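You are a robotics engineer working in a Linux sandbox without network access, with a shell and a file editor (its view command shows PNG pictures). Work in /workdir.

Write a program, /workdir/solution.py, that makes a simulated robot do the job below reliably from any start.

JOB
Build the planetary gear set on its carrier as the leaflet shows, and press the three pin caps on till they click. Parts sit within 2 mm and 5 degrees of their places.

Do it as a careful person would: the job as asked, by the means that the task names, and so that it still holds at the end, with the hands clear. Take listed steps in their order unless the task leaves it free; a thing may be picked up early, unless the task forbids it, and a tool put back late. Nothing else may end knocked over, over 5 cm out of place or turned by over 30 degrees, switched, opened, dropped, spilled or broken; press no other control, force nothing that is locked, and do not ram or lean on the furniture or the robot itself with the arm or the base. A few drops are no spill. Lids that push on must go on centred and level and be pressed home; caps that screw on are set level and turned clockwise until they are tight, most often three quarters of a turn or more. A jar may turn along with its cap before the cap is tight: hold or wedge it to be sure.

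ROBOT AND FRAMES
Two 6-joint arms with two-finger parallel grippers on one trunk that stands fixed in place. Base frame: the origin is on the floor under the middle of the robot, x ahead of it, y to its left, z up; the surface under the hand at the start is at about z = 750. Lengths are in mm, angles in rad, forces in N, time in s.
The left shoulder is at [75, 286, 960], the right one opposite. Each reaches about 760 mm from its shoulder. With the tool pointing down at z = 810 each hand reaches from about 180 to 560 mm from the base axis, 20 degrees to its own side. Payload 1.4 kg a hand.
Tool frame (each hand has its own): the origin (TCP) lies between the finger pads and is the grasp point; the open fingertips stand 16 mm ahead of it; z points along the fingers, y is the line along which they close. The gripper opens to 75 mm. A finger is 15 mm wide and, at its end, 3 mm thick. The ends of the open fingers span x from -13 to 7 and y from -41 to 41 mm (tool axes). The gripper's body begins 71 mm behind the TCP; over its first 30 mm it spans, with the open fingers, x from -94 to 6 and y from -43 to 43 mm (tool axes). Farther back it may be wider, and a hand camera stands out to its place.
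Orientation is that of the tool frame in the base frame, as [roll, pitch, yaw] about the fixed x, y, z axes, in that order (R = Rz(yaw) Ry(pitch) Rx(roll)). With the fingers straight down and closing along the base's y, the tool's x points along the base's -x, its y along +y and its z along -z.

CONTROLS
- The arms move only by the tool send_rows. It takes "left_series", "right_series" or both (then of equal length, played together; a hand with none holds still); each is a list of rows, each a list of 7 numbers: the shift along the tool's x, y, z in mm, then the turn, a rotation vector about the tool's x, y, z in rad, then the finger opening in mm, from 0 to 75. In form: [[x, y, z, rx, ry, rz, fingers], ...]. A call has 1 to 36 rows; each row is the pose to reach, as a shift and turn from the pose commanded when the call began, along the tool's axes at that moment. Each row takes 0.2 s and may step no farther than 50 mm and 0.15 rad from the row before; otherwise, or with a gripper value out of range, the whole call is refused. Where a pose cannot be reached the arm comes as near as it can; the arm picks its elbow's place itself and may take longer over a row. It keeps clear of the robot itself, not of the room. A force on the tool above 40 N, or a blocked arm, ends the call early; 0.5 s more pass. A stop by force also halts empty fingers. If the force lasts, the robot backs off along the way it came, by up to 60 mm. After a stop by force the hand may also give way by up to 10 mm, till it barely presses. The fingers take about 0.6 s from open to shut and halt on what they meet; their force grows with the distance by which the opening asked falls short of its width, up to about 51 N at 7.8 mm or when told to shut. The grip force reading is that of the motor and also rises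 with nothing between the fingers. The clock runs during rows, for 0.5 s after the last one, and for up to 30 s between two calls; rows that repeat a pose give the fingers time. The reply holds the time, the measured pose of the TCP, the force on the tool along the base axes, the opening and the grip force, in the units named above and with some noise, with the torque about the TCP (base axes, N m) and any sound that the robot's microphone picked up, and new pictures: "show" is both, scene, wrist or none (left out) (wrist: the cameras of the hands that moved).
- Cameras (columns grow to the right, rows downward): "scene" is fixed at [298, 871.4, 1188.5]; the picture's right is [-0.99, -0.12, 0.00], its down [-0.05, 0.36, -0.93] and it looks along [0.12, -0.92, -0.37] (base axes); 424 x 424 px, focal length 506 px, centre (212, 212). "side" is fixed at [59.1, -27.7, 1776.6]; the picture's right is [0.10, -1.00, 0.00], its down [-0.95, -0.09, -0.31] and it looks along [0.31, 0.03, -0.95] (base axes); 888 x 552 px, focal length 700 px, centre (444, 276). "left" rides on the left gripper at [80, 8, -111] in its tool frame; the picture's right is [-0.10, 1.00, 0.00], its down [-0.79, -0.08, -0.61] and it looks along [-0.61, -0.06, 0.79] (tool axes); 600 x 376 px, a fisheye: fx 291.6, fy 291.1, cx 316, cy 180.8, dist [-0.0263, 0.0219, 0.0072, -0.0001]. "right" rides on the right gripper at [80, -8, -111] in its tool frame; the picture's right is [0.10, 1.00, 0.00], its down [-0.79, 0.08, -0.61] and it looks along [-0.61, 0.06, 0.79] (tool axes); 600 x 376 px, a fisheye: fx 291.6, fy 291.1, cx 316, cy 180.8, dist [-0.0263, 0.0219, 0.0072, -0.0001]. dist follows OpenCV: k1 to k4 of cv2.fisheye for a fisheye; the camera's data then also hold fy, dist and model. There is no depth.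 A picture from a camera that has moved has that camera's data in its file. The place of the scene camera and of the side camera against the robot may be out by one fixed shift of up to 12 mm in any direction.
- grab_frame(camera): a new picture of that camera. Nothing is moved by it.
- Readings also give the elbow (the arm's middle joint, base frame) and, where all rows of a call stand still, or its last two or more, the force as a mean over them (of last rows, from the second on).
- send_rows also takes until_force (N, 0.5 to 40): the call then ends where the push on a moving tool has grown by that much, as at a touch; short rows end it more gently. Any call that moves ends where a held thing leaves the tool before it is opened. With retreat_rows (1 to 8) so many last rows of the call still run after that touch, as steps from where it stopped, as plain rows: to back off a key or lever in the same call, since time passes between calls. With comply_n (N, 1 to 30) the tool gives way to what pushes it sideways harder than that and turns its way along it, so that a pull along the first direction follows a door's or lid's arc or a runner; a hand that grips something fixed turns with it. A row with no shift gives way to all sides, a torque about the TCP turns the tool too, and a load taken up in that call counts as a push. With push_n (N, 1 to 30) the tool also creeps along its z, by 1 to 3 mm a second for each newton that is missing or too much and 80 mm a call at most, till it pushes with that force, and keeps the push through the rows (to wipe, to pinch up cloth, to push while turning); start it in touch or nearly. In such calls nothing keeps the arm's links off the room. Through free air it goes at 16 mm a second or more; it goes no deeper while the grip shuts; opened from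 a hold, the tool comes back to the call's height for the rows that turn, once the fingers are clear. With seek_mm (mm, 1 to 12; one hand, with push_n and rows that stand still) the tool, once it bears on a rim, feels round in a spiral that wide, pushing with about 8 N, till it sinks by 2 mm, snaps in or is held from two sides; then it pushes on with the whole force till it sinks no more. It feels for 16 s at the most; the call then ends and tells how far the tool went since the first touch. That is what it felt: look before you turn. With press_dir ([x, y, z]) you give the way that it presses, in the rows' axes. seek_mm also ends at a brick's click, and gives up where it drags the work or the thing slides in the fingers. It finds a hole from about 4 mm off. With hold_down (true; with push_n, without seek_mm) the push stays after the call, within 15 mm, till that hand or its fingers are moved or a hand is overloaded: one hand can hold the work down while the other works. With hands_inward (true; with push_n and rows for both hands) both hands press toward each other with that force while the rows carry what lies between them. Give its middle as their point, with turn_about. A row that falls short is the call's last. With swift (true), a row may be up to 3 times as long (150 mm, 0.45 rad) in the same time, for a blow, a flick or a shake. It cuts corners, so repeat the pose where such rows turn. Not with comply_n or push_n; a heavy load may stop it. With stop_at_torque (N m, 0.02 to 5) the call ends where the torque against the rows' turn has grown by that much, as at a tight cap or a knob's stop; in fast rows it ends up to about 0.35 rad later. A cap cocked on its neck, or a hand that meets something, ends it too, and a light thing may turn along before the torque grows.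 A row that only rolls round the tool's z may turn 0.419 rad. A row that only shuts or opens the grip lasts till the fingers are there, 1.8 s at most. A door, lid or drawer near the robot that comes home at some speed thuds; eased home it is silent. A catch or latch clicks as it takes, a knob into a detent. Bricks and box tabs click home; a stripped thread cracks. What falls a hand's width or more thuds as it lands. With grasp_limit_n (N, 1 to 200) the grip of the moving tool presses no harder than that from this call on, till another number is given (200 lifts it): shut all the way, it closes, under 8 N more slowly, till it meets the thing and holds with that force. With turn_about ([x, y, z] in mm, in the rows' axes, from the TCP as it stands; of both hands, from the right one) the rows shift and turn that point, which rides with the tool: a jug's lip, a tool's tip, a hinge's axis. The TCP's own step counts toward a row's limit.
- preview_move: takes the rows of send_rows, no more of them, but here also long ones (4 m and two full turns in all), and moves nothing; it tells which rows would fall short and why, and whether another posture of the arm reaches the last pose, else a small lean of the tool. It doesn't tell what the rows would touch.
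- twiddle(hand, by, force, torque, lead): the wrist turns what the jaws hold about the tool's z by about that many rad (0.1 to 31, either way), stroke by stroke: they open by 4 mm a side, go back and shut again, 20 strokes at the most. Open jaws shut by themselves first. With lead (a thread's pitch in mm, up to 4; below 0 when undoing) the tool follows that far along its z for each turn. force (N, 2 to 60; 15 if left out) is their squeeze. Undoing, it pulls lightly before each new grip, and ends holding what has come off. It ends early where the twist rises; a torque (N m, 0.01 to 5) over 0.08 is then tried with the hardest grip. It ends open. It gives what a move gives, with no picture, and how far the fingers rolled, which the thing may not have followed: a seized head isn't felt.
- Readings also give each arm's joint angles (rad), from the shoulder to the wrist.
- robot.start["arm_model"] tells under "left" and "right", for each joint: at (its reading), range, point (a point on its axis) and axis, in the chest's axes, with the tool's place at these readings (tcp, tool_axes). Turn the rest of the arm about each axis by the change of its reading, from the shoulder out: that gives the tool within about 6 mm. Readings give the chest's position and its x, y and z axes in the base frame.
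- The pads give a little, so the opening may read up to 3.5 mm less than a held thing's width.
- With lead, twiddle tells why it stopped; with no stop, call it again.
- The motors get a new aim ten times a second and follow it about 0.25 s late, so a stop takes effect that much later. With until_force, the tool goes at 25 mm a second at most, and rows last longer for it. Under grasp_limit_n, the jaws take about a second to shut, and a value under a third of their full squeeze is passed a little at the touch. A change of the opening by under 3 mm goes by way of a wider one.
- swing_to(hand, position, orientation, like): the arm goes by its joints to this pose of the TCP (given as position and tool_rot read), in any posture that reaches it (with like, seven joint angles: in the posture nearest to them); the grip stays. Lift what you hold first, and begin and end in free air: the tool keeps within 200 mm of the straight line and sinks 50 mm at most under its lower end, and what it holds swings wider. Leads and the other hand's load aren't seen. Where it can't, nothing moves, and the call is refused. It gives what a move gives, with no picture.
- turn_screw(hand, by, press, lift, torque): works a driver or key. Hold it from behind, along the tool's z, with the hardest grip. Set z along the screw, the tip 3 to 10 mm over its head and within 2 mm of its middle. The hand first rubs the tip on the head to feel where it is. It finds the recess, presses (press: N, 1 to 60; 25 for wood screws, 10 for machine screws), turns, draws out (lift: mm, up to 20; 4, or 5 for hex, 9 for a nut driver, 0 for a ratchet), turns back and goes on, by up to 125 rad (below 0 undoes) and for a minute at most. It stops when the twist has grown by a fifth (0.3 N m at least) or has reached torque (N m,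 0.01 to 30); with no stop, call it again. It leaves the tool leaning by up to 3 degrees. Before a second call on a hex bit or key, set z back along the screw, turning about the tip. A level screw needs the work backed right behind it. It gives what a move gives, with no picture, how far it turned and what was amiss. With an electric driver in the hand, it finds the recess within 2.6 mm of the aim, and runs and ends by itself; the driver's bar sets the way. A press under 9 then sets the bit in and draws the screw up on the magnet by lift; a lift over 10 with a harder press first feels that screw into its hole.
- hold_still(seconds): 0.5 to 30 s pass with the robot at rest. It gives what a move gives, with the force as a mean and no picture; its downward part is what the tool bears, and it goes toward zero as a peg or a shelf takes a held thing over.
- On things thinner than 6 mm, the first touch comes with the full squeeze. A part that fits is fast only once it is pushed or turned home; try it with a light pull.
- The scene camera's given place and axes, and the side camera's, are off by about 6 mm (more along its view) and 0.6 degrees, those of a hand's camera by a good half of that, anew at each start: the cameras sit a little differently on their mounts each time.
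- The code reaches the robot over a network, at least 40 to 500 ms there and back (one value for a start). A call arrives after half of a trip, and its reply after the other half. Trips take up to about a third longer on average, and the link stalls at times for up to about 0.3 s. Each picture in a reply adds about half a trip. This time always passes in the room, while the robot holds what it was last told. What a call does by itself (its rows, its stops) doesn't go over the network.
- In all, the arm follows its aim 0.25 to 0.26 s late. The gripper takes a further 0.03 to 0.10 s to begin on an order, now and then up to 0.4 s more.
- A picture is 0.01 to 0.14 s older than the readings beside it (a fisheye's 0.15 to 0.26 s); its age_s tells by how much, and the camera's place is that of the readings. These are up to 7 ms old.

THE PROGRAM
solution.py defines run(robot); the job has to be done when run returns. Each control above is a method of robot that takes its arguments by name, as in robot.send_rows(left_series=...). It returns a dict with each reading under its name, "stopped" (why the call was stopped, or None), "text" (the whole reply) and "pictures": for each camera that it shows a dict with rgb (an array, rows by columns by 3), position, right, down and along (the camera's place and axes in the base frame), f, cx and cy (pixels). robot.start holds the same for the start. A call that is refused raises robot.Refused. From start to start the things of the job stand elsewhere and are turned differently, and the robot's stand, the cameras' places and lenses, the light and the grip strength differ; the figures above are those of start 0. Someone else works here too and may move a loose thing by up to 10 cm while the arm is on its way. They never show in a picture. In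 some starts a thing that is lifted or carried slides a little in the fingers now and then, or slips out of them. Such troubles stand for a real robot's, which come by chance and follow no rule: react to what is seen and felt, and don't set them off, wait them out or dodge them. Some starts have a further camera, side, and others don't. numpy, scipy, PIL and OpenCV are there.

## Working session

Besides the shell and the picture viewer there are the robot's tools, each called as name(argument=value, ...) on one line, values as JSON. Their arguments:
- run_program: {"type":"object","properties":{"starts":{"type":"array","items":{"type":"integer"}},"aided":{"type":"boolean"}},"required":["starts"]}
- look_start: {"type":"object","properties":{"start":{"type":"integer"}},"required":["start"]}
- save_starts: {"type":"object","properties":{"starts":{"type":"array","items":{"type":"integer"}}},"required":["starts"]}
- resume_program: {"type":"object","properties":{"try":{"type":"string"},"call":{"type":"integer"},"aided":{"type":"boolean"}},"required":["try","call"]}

Start 0 reads:
time: 0.0
left_position: [263.9, 71.5, 986.5]
left_tool_rot: [3.14, 0.004, 3.138]
left_contact_force: [0.4, -0.4, -0.1]
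left_torque: [0.02, 0.01, -0.01]
left_width: 74.9
left_grasp_force: 0.1
left_joint angles: [0.747, 0.248, 0.0, 1.52, 1.372, 1.574, 0.744]
left_elbow: [122.0, 242.1, 1216.1]
right_position: [317.0, -233.6, 986.1]
right_tool_rot: [3.136, -0.002, 3.141]
right_contact_force: [-0.4, -0.5, 0.0]
right_torque: [0.0, -0.02, -0.03]
right_width: 74.9
right_grasp_force: 0.2
right_joint angles: [0.215, 0.138, 0.0, 1.653, 1.351, 1.566, 0.215]
right_elbow: [115.0, -287.9, 1221.0]
chest position: [-0.0, -0.1, 960.0]
chest axes: [[1.0, 0.0, 0.0], [0.0, 1.0, 0.0], [0.0, 0.0, 1.0]]
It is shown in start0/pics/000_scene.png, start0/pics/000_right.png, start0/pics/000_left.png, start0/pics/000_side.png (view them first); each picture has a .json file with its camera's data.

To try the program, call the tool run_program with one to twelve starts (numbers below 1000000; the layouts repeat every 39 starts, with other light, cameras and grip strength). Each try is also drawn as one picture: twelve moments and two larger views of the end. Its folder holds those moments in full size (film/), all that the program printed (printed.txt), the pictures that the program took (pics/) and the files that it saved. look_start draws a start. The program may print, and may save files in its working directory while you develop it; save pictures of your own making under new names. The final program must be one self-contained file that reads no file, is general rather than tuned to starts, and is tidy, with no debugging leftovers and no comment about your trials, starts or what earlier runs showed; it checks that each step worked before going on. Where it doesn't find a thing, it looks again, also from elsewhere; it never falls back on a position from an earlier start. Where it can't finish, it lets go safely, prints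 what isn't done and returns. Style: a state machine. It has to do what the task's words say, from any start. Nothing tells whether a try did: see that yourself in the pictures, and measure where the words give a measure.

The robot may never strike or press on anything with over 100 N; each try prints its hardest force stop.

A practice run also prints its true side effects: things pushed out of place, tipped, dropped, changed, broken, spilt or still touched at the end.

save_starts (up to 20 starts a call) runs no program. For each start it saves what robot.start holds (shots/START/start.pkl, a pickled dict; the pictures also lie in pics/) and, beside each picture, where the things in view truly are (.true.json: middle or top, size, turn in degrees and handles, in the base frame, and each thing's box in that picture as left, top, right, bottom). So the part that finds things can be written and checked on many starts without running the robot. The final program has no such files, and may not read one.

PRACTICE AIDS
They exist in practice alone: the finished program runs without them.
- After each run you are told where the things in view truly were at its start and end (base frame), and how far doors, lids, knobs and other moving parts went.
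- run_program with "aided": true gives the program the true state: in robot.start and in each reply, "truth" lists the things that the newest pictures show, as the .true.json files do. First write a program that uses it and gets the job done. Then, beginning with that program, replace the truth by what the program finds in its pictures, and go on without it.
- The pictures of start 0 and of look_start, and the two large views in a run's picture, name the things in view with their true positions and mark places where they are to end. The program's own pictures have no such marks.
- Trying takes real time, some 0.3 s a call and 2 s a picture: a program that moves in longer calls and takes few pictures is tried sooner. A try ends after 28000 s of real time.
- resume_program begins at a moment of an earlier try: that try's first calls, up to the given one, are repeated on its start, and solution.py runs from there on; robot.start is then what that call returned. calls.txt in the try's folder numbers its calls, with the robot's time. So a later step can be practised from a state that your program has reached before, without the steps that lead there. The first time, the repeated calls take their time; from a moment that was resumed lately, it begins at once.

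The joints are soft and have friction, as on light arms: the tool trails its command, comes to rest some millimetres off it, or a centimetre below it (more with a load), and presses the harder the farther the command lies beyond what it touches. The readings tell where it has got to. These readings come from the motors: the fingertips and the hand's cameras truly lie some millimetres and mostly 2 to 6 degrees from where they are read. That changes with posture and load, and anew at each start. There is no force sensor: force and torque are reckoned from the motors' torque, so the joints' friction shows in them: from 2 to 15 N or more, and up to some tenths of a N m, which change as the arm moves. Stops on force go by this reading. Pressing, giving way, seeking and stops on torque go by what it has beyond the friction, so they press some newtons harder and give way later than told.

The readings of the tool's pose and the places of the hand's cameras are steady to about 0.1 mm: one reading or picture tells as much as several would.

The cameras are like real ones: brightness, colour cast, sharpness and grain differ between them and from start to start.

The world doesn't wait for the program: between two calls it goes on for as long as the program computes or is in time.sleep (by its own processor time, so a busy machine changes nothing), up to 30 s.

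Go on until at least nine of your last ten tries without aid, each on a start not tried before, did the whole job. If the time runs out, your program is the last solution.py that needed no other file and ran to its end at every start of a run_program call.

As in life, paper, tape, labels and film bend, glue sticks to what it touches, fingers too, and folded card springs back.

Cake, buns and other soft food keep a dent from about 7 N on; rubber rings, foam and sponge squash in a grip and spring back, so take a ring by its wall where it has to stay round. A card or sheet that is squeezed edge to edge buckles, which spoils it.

```bash
cd /workdir; ls -laR . | head -50; cat start0/pics/*.json; nproc; free -g; python3 -V; python3 -c "import cv2, scipy, numpy; print(cv2.__version__, scipy.__version__, numpy.__version__)"
```

```text
.:
total 16
drwxr-xr-x  4 agent agent 4096 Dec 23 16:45 .
drwxr-xr-x 22 root  root  4096 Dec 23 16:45 ..
drwxr-xr-x  2 agent agent 4096 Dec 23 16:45 pics
drwxr-xr-x  3 agent agent 4096 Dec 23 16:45 start0

./pics:
total 8
drwxr-xr-x 2 agent agent 4096 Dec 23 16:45 .
drwxr-xr-x 4 agent agent 4096 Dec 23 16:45 ..

./start0:
total 12
drwxr-xr-x 3 agent agent 4096 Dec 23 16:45 .
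drwxr-xr-x 4 agent agent 4096 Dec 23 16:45 ..
drwxr-xr-x 2 agent agent 4096 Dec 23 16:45 pics

./start0/pics:
total 1672
drwxr-xr-x 2 agent agent   4096 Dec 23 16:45 .
drwxr-xr-x 3 agent agent   4096 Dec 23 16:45 ..
-rw-r--r-- 1 agent agent    272 Jan  1  1970 000_left.json
-rw-r--r-- 1 agent agent 306397 Jan  1  1970 000_left.png
-rw-r--r-- 1 agent agent    272 Jan  1  1970 000_right.json
-rw-r--r-- 1 agent agent 373792 Jan  1  1970 000_right.png
-rw-r--r-- 1 agent agent    196 Jan  1  1970 000_scene.json
-rw-r--r-- 1 agent agent 297229 Jan  1  1970 000_scene.png
-rw-r--r-- 1 agent agent    194 Jan  1  1970 000_side.json
-rw-r--r-- 1 agent agent 702701 Jan  1  1970 000_side.png
{"position": [182.7, 79.4, 1097.0], "right": [0.0999, 0.995, 0.0019], "down": [0.7851, -0.0799, 0.6143], "along": [0.6114, -0.0599, -0.7891], "f": 291.6, "cx": 316.0, "cy": 180.8, "fy": 291.1, "dist": [-0.0263, 0.0219, 0.0072, -0.0001], "model": "fisheye", "age_s": 0.245}{"position": [237.1, -241.4, 1095.8], "right": [-0.0979, 0.9952, 0.0048], "down": [0.7888, 0.0747, 0.61], "along": [0.6067, 0.0635, -0.7924], "f": 291.6, "cx": 316.0, "cy": 180.8, "fy": 291.1, "dist": [-0.0263, 0.0219, 0.0072, -0.0001], "model": "fisheye", "age_s": 0.204}{"position": [298.0, 871.4, 1188.5], "right": [-0.9922, -0.1243, 0.0], "down": [-0.0456, 0.3642, -0.9302], "along": [0.1156, -0.923, -0.3671], "f": 506.5, "cx": 212.0, "cy": 212.0, "age_s": 0.025}{"position": [59.1, -27.7, 1776.6], "right": [0.0958, -0.9954, 0.0], "down": [-0.9469, -0.0911, -0.3085], "along": [0.307, 0.0295, -0.9512], "f": 700.1, "cx": 444.0, "cy": 276.0, "age_s": 0.026}2
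               total        used        free      shared  buff/cache   available
Mem:               3           0           3           0           0           3
Swap:              0           0           0
Python 3.13.15
4.12.0 1.16.1 2.3.5
```

View /workdir/start0/pics/000_scene.png

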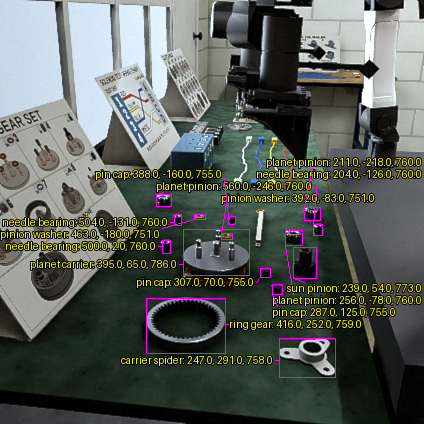

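View /workdir/start0/pics/000_side.png

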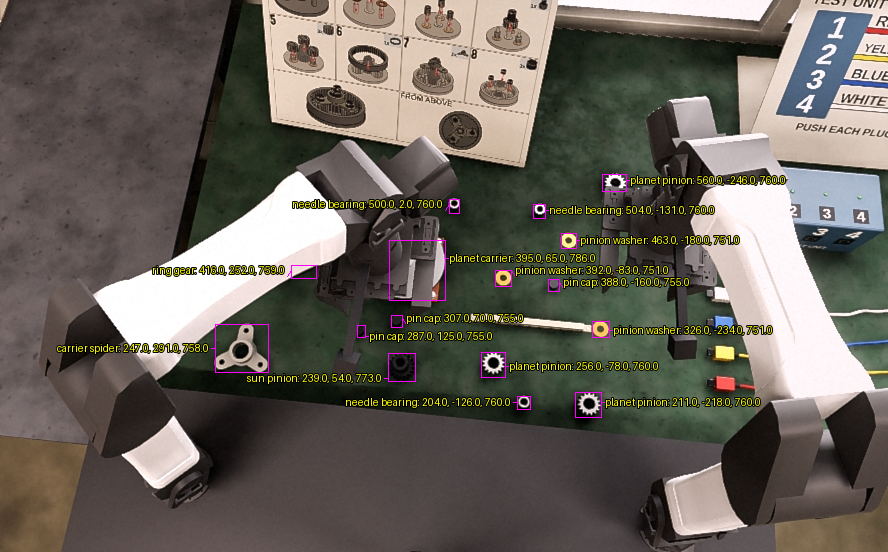

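View /workdir/start0/pics/000_left.png

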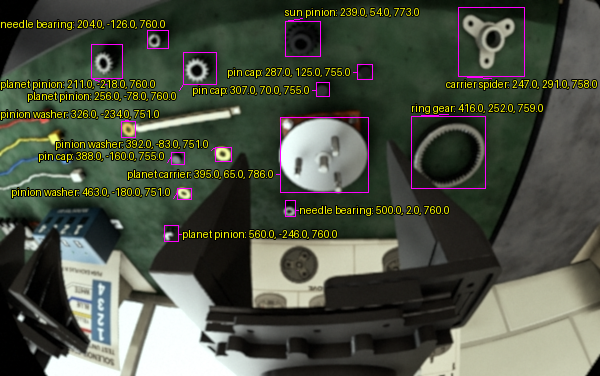

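View /workdir/start0/pics/000_right.png

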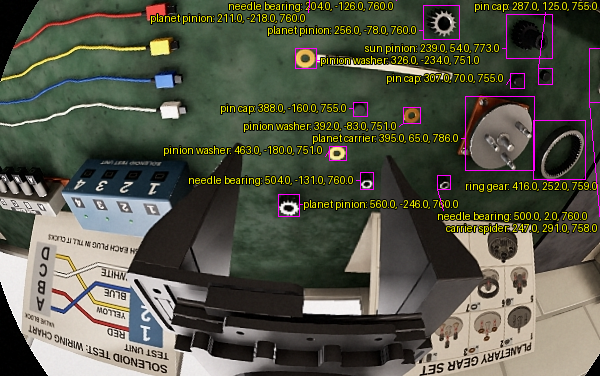

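save_starts(starts=[0,1,2,3,4,5,6,7,8,9,10,11,12,13,14,15,16,17,18,19])

```text
shots/0: start.pkl, pics/000_scene.true.json, pics/000_right.true.json, pics/000_left.true.json, pics/000_side.true.json
shots/1: start.pkl, pics/000_scene.true.json, pics/000_right.true.json, pics/000_left.true.json, pics/000_side.true.json
shots/2: start.pkl, pics/000_scene.true.json, pics/000_right.true.json, pics/000_left.true.json, pics/000_side.true.json
shots/3: start.pkl, pics/000_scene.true.json, pics/000_right.true.json, pics/000_left.true.json, pics/000_side.true.json
shots/4: start.pkl, pics/000_scene.true.json, pics/000_right.true.json, pics/000_left.true.json, pics/000_side.true.json
shots/5: start.pkl, pics/000_scene.true.json, pics/000_right.true.json, pics/000_left.true.json, pics/000_side.true.json
shots/6: start.pkl, pics/000_scene.true.json, pics/000_right.true.json, pics/000_left.true.json, pics/000_side.true.json
shots/7: start.pkl, pics/000_scene.true.json, pics/000_right.true.json, pics/000_left.true.json, pics/000_side.true.json
shots/8: start.pkl, pics/000_scene.true.json, pics/000_right.true.json, pics/000_left.true.json, pics/000_side.true.json
shots/9: start.pkl, pics/000_scene.true.json, pics/000_right.true.json, pics/000_left.true.json, pics/000_side.true.json
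shots/10: start.pkl, pics/000_scene.true.json, pics/000_right.true.json, pics/000_left.true.json, pics/000_side.true.json
shots/11: start.pkl, pics/000_scene.true.json, pics/000_right.true.json, pics/000_left.true.json, pics/000_side.true.json
shots/12: start.pkl, pics/000_scene.true.json, pics/000_right.true.json, pics/000_left.true.json, pics/000_side.true.json
shots/13: start.pkl, pics/000_scene.true.json, pics/000_right.true.json, pics/000_left.true.json, pics/000_side.true.json
shots/14: start.pkl, pics/000_scene.true.json, pics/000_right.true.json, pics/000_left.true.json, pics/000_side.true.json
shots/15: start.pkl, pics/000_scene.true.json, pics/000_right.true.json, pics/000_left.true.json, pics/000_side.true.json
shots/16: start.pkl, pics/000_scene.true.json, pics/000_right.true.json, pics/000_left.true.json, pics/000_side.true.json
shots/17: start.pkl, pics/000_scene.true.json, pics/000_right.true.json, pics/000_left.true.json, pics/000_side.true.json
shots/18: start.pkl, pics/000_scene.true.json, pics/000_right.true.json, pics/000_left.true.json, pics/000_side.true.json
shots/19: start.pkl, pics/000_scene.true.json, pics/000_right.true.json, pics/000_left.true.json, pics/000_side.true.json
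```

save_starts(starts=[20,21,22,23,24,25,26,27,28,29,30,31,32,33,34,35,36,37,38])

```text
shots/20: start.pkl, pics/000_scene.true.json, pics/000_right.true.json, pics/000_left.true.json, pics/000_side.true.json
shots/21: start.pkl, pics/000_scene.true.json, pics/000_right.true.json, pics/000_left.true.json, pics/000_side.true.json
shots/22: start.pkl, pics/000_scene.true.json, pics/000_right.true.json, pics/000_left.true.json, pics/000_side.true.json
shots/23: start.pkl, pics/000_scene.true.json, pics/000_right.true.json, pics/000_left.true.json, pics/000_side.true.json
shots/24: start.pkl, pics/000_scene.true.json, pics/000_right.true.json, pics/000_left.true.json, pics/000_side.true.json
shots/25: start.pkl, pics/000_scene.true.json, pics/000_right.true.json, pics/000_left.true.json, pics/000_side.true.json
shots/26: start.pkl, pics/000_scene.true.json, pics/000_right.true.json, pics/000_left.true.json, pics/000_side.true.json
shots/27: start.pkl, pics/000_scene.true.json, pics/000_right.true.json, pics/000_left.true.json, pics/000_side.true.json
shots/28: start.pkl, pics/000_scene.true.json, pics/000_right.true.json, pics/000_left.true.json, pics/000_side.true.json
shots/29: start.pkl, pics/000_scene.true.json, pics/000_right.true.json, pics/000_left.true.json, pics/000_side.true.json
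shots/30: start.pkl, pics/000_scene.true.json, pics/000_right.true.json, pics/000_left.true.json, pics/000_side.true.json
shots/31: start.pkl, pics/000_scene.true.json, pics/000_right.true.json, pics/000_left.true.json, pics/000_side.true.json
shots/32: start.pkl, pics/000_scene.true.json, pics/000_right.true.json, pics/000_left.true.json, pics/000_side.true.json
shots/33: start.pkl, pics/000_scene.true.json, pics/000_right.true.json, pics/000_left.true.json, pics/000_side.true.json
shots/34: start.pkl, pics/000_scene.true.json, pics/000_right.true.json, pics/000_left.true.json, pics/000_side.true.json
shots/35: start.pkl, pics/000_scene.true.json, pics/000_right.true.json, pics/000_left.true.json, pics/000_side.true.json
shots/36: start.pkl, pics/000_scene.true.json, pics/000_right.true.json, pics/000_left.true.json, pics/000_side.true.json
shots/37: start.pkl, pics/000_scene.true.json, pics/000_right.true.json, pics/000_left.true.json, pics/000_side.true.json
shots/38: start.pkl, pics/000_scene.true.json, pics/000_right.true.json, pics/000_left.true.json, pics/000_side.true.json
```

```bash
cd /workdir; ls shots/0 shots/0/pics; cat shots/0/pics/000_side.true.json; echo; python3 -c "
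import pickle
d=pickle.load(open('shots/0/start.pkl','rb'))
for k,v in d.items():
    if k=='pictures':
        for c,p in v.items(): print(c,{a:(b if a!='rgb' else b.shape) for a,b in p.items()})
    else: print(k,repr(v))
"; pip list 2>/dev/null
```

```text
shots/0:
pics
start.pkl

shots/0/pics:
000_left.json
000_left.png
000_left.true.json
000_right.json
000_right.png
000_right.true.json
000_scene.json
000_scene.png
000_scene.true.json
000_side.json
000_side.png
000_side.true.json
{"time_s": 0.0, "things": [{"name": "pinion washer", "centre": [392.0, -83.0, 751.0], "size": [24.0, 24.0, 2.0], "yaw": -99.0, "tilt": 0, "foot_top_z": [750.0, 752.0], "box": [495, 270, 511, 286]}, {"name": "needle bearing", "centre": [504.0, -131.0, 760.0], "size": [16.0, 16.0, 20.0], "yaw": -38.0, "tilt": 0, "foot_top_z": [750.0, 770.0], "box": [533, 204, 545, 218]}, {"name": "planet pinion", "centre": [560.0, -246.0, 760.0], "size": [33.0, 33.0, 20.0], "yaw": -79.0, "tilt": 0, "foot_top_z": [750.0, 770.0], "box": [602, 174, 626, 191]}, {"name": "pinion washer", "centre": [463.0, -180.0, 751.0], "size": [24.0, 24.0, 2.0], "yaw": -120.0, "tilt": 0, "foot_top_z": [750.0, 752.0], "box": [561, 233, 576, 248]}, {"name": "needle bearing", "centre": [204.0, -126.0, 760.0], "size": [16.0, 16.0, 20.0], "yaw": -5.0, "tilt": 0, "foot_top_z": [750.0, 770.0], "box": [517, 396, 530, 409]}, {"name": "planet pinion", "centre": [211.0, -218.0, 760.0], "size": [33.0, 33.0, 20.0], "yaw": -166.0, "tilt": 0, "foot_top_z": [750.0, 770.0], "box": [575, 392, 601, 417]}, {"name": "pinion washer", "centre": [326.0, -234.0, 751.0], "size": [24.0, 24.0, 2.0], "yaw": -86.0, "tilt": 0, "foot_top_z": [750.0, 752.0], "box": [592, 321, 609, 337]}, {"name": "needle bearing", "centre": [500.0, 2.0, 760.0], "size": [16.0, 16.0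, 20.0], "yaw": 76.0, "tilt": 0, "foot_top_z": [750.0, 770.0], "box": [449, 199, 459, 213]}, {"name": "planet pinion", "centre": [256.0, -78.0, 760.0], "size": [33.0, 33.0, 20.0], "yaw": -106.0, "tilt": 0, "foot_top_z": [750.0, 770.0], "box": [481, 352, 505, 377]}, {"name": "sun pinion", "centre": [239.0, 54.0, 773.0], "size": [40.0, 39.0, 46.0], "yaw": -108.0, "tilt": 0, "foot_top_z": [750.0, 796.0], "box": [388, 353, 415, 381]}, {"name": "ring gear", "centre": [416.0, 252.0, 759.0], "size": [114.0, 114.0, 19.0], "yaw": 133.0, "tilt": 0, "foot_top_z": [750.0, 769.0], "box": [291, 265, 316, 278]}, {"name": "carrier spider", "centre": [247.0, 291.0, 758.0], "size": [71.0, 78.0, 16.0], "yaw": 2.0, "tilt": 0, "foot_top_z": [750.0, 766.0], "box": [215, 324, 268, 372]}, {"name": "pin cap", "centre": [388.0, -160.0, 755.0], "size": [16.0, 16.0, 11.0], "yaw": 136.0, "tilt": 0, "foot_top_z": [750.0, 761.0], "box": [548, 279, 559, 291]}, {"name": "pin cap", "centre": [307.0, 70.0, 755.0], "size": [16.0, 16.0, 11.0], "yaw": -159.0, "tilt": 0, "foot_top_z": [750.0, 761.0], "box": [391, 315, 402, 327]}, {"name": "pin cap", "centre": [287.0, 125.0, 755.0], "size": [16.0, 16.0, 11.0], "yaw": -6.0, "tilt": 0, "foot_top_z": [750.0, 761.0], "box": [357, 325, 365, 337]}, {"name": "planet carrier", "centre": [395.0, 65.0, 786.0], "size": [116.0, 116.0, 57.0], "yaw": -90.0, "tilt": 0, "foot_top_z": [758.0, 815.0], "box": [389, 240, 445, 300]}]}
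stopped None
text 'time: 0.0\nleft_position: [263.9, 71.5, 986.5]\nleft_tool_rot: [3.14, 0.004, 3.138]\nleft_contact_force: [0.4, -0.4, -0.1]\nleft_torque: [0.02, 0.01, -0.01]\nleft_width: 74.9\nleft_grasp_force: 0.1\nleft_joint angles: [0.747, 0.248, 0.0, 1.52, 1.372, 1.574, 0.744]\nleft_elbow: [122.0, 242.1, 1216.1]\nright_position: [317.0, -233.6, 986.1]\nright_tool_rot: [3.136, -0.002, 3.141]\nright_contact_force: [-0.4, -0.5, 0.0]\nright_torque: [0.0, -0.02, -0.03]\nright_width: 74.9\nright_grasp_force: 0.2\nright_joint angles: [0.215, 0.138, 0.0, 1.653, 1.351, 1.566, 0.215]\nright_elbow: [115.0, -287.9, 1221.0]\nchest position: [-0.0, -0.1, 960.0]\nchest axes: [[1.0, 0.0, 0.0], [0.0, 1.0, 0.0], [0.0, 0.0, 1.0]]'
time 0.0
left_position [263.9, 71.5, 986.5]
left_tool_rot [3.14, 0.004, 3.138]
left_contact_force [0.4, -0.4, -0.1]
left_torque [0.02, 0.01, -0.01]
left_width 74.9
left_grasp_force 0.1
left_joint angles [0.747, 0.248, 0.0, 1.52, 1.372, 1.574, 0.744]
left_elbow [122.0, 242.1, 1216.1]
right_position [317.0, -233.6, 986.1]
right_tool_rot [3.136, -0.002, 3.141]
right_contact_force [-0.4, -0.5, 0.0]
right_torque [0.0, -0.02, -0.03]
right_width 74.9
right_grasp_force 0.2
right_joint angles [0.215, 0.138, 0.0, 1.653, 1.351, 1.566, 0.215]
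right_elbow [115.0, -287.9, 1221.0]
chest position [-0.0, -0.1, 960.0]
chest axes [[1.0, 0.0, 0.0], [0.0, 1.0, 0.0], [0.0, 0.0, 1.0]]
scene {'position': array([ 298. ,  871.4, 1188.5]), 'right': array([-0.9922, -0.1243,  0.    ]), 'down': array([-0.0456,  0.3642, -0.9302]), 'along': array([ 0.1156, -0.923 , -0.3671]), 'f': 506.5, 'cx': 212.0, 'cy': 212.0, 'age_s': 0.025, 'rgb': (424, 424, 3)}
right {'position': array([ 237.1, -241.4, 1095.8]), 'right': array([-0.0979,  0.9952,  0.0048]), 'down': array([0.7888, 0.0747, 0.61  ]), 'along': array([ 0.6067,  0.0635, -0.7924]), 'f': 291.6, 'cx': 316.0, 'cy': 180.8, 'fy': 291.1, 'dist': array([-0.0263,  0.0219,  0.0072, -0.0001]), 'model': 'fisheye', 'age_s': 0.204, 'rgb': (376, 600, 3)}
left {'position': array([ 182.7,   79.4, 1097. ]), 'right': array([0.0999, 0.995 , 0.0019]), 'down': array([ 0.7851, -0.0799,  0.6143]), 'along': array([ 0.6114, -0.0599, -0.7891]), 'f': 291.6, 'cx': 316.0, 'cy': 180.8, 'fy': 291.1, 'dist': array([-0.0263,  0.0219,  0.0072, -0.0001]), 'model': 'fisheye', 'age_s': 0.245, 'rgb': (376, 600, 3)}
side {'position': array([  59.1,  -27.7, 1776.6]), 'right': array([ 0.0958, -0.9954,  0.    ]), 'down': array([-0.9469, -0.0911, -0.3085]), 'along': array([ 0.307 ,  0.0295, -0.9512]), 'f': 700.1, 'cx': 444.0, 'cy': 276.0, 'age_s': 0.026, 'rgb': (552, 888, 3)}
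arm_model {'left': {'at': [0.74665, 0.24766, 0.0, 1.52018, 1.372, 1.57481, 0.74386], 'range': [[-2.58309, 3.01942], [-1.53589, 2.05949], [0.0, 0.0], [0.03491, 3.05433], [-1.53589, 1.53589], [0.03491, 3.10669], [-2.05949, 2.05949]], 'point': [[60.0, 300.0, -40.9], [74.7, 286.4, 0.0], [74.7, 286.4, 0.0], [122.2, 242.4, 255.9], [307.1, 71.3, 266.8], [336.2, 44.4, 192.9], [307.4, 71.3, 157.5]], 'axis': [[0.0, 0.0, -1.0], [0.6792, 0.734, 0.0], [0.0, 0.0, 0.0], [0.6792, 0.734, 0.0], [0.6792, 0.734, 0.0], [0.734, -0.6792, 0.0018], [-0.0041, -0.0018, 1.0]], 'slides': [False, False, False, False, False, False, False], 'tcp': [263.9, 71.6, 26.3], 'tool_axes': [[-1.0, 0.0028, -0.0041], [0.0027, 1.0, 0.0018], [0.0041, 0.0018, -1.0]]}, 'right': {'at': [0.2145, 0.1384, 0.0, 1.65318, 1.35123, 1.56573, 0.21398], 'range': [[-2.58309, 3.01942], [-1.53589, 2.05949], [0.0, 0.0], [0.03491, 3.05433], [-1.53589, 1.53589], [0.03491, 3.10669], [-2.05949, 2.05949]], 'point': [[60.0, -300.0, -40.9], [79.5, -295.7, 0.0], [79.5, -295.7, 0.0], [115.1, -288.0, 261.5], [361.5, -234.3, 266.4], [400.0, -225.9, 192.3], [361.4, -234.2, 157.1]], 'axis': [[0.0, 0.0, 1.0], [-0.2128, 0.9771, 0.0], [0.0, 0.0, 0.0], [-0.2128, 0.9771, 0.0], [-0.2128, 0.9771, 0.0], [-0.9771, -0.2128, 0.0012], [-0.0022, 0.0046, -1.0]], 'slides': [False, False, False, False, False, False, False], 'tcp': [317.1, -233.6, 26.2], 'tool_axes': [[-1.0, -0.0004, 0.0022], [-0.0004, 1.0, 0.0046], [-0.0022, 0.0046, -1.0]]}}
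```

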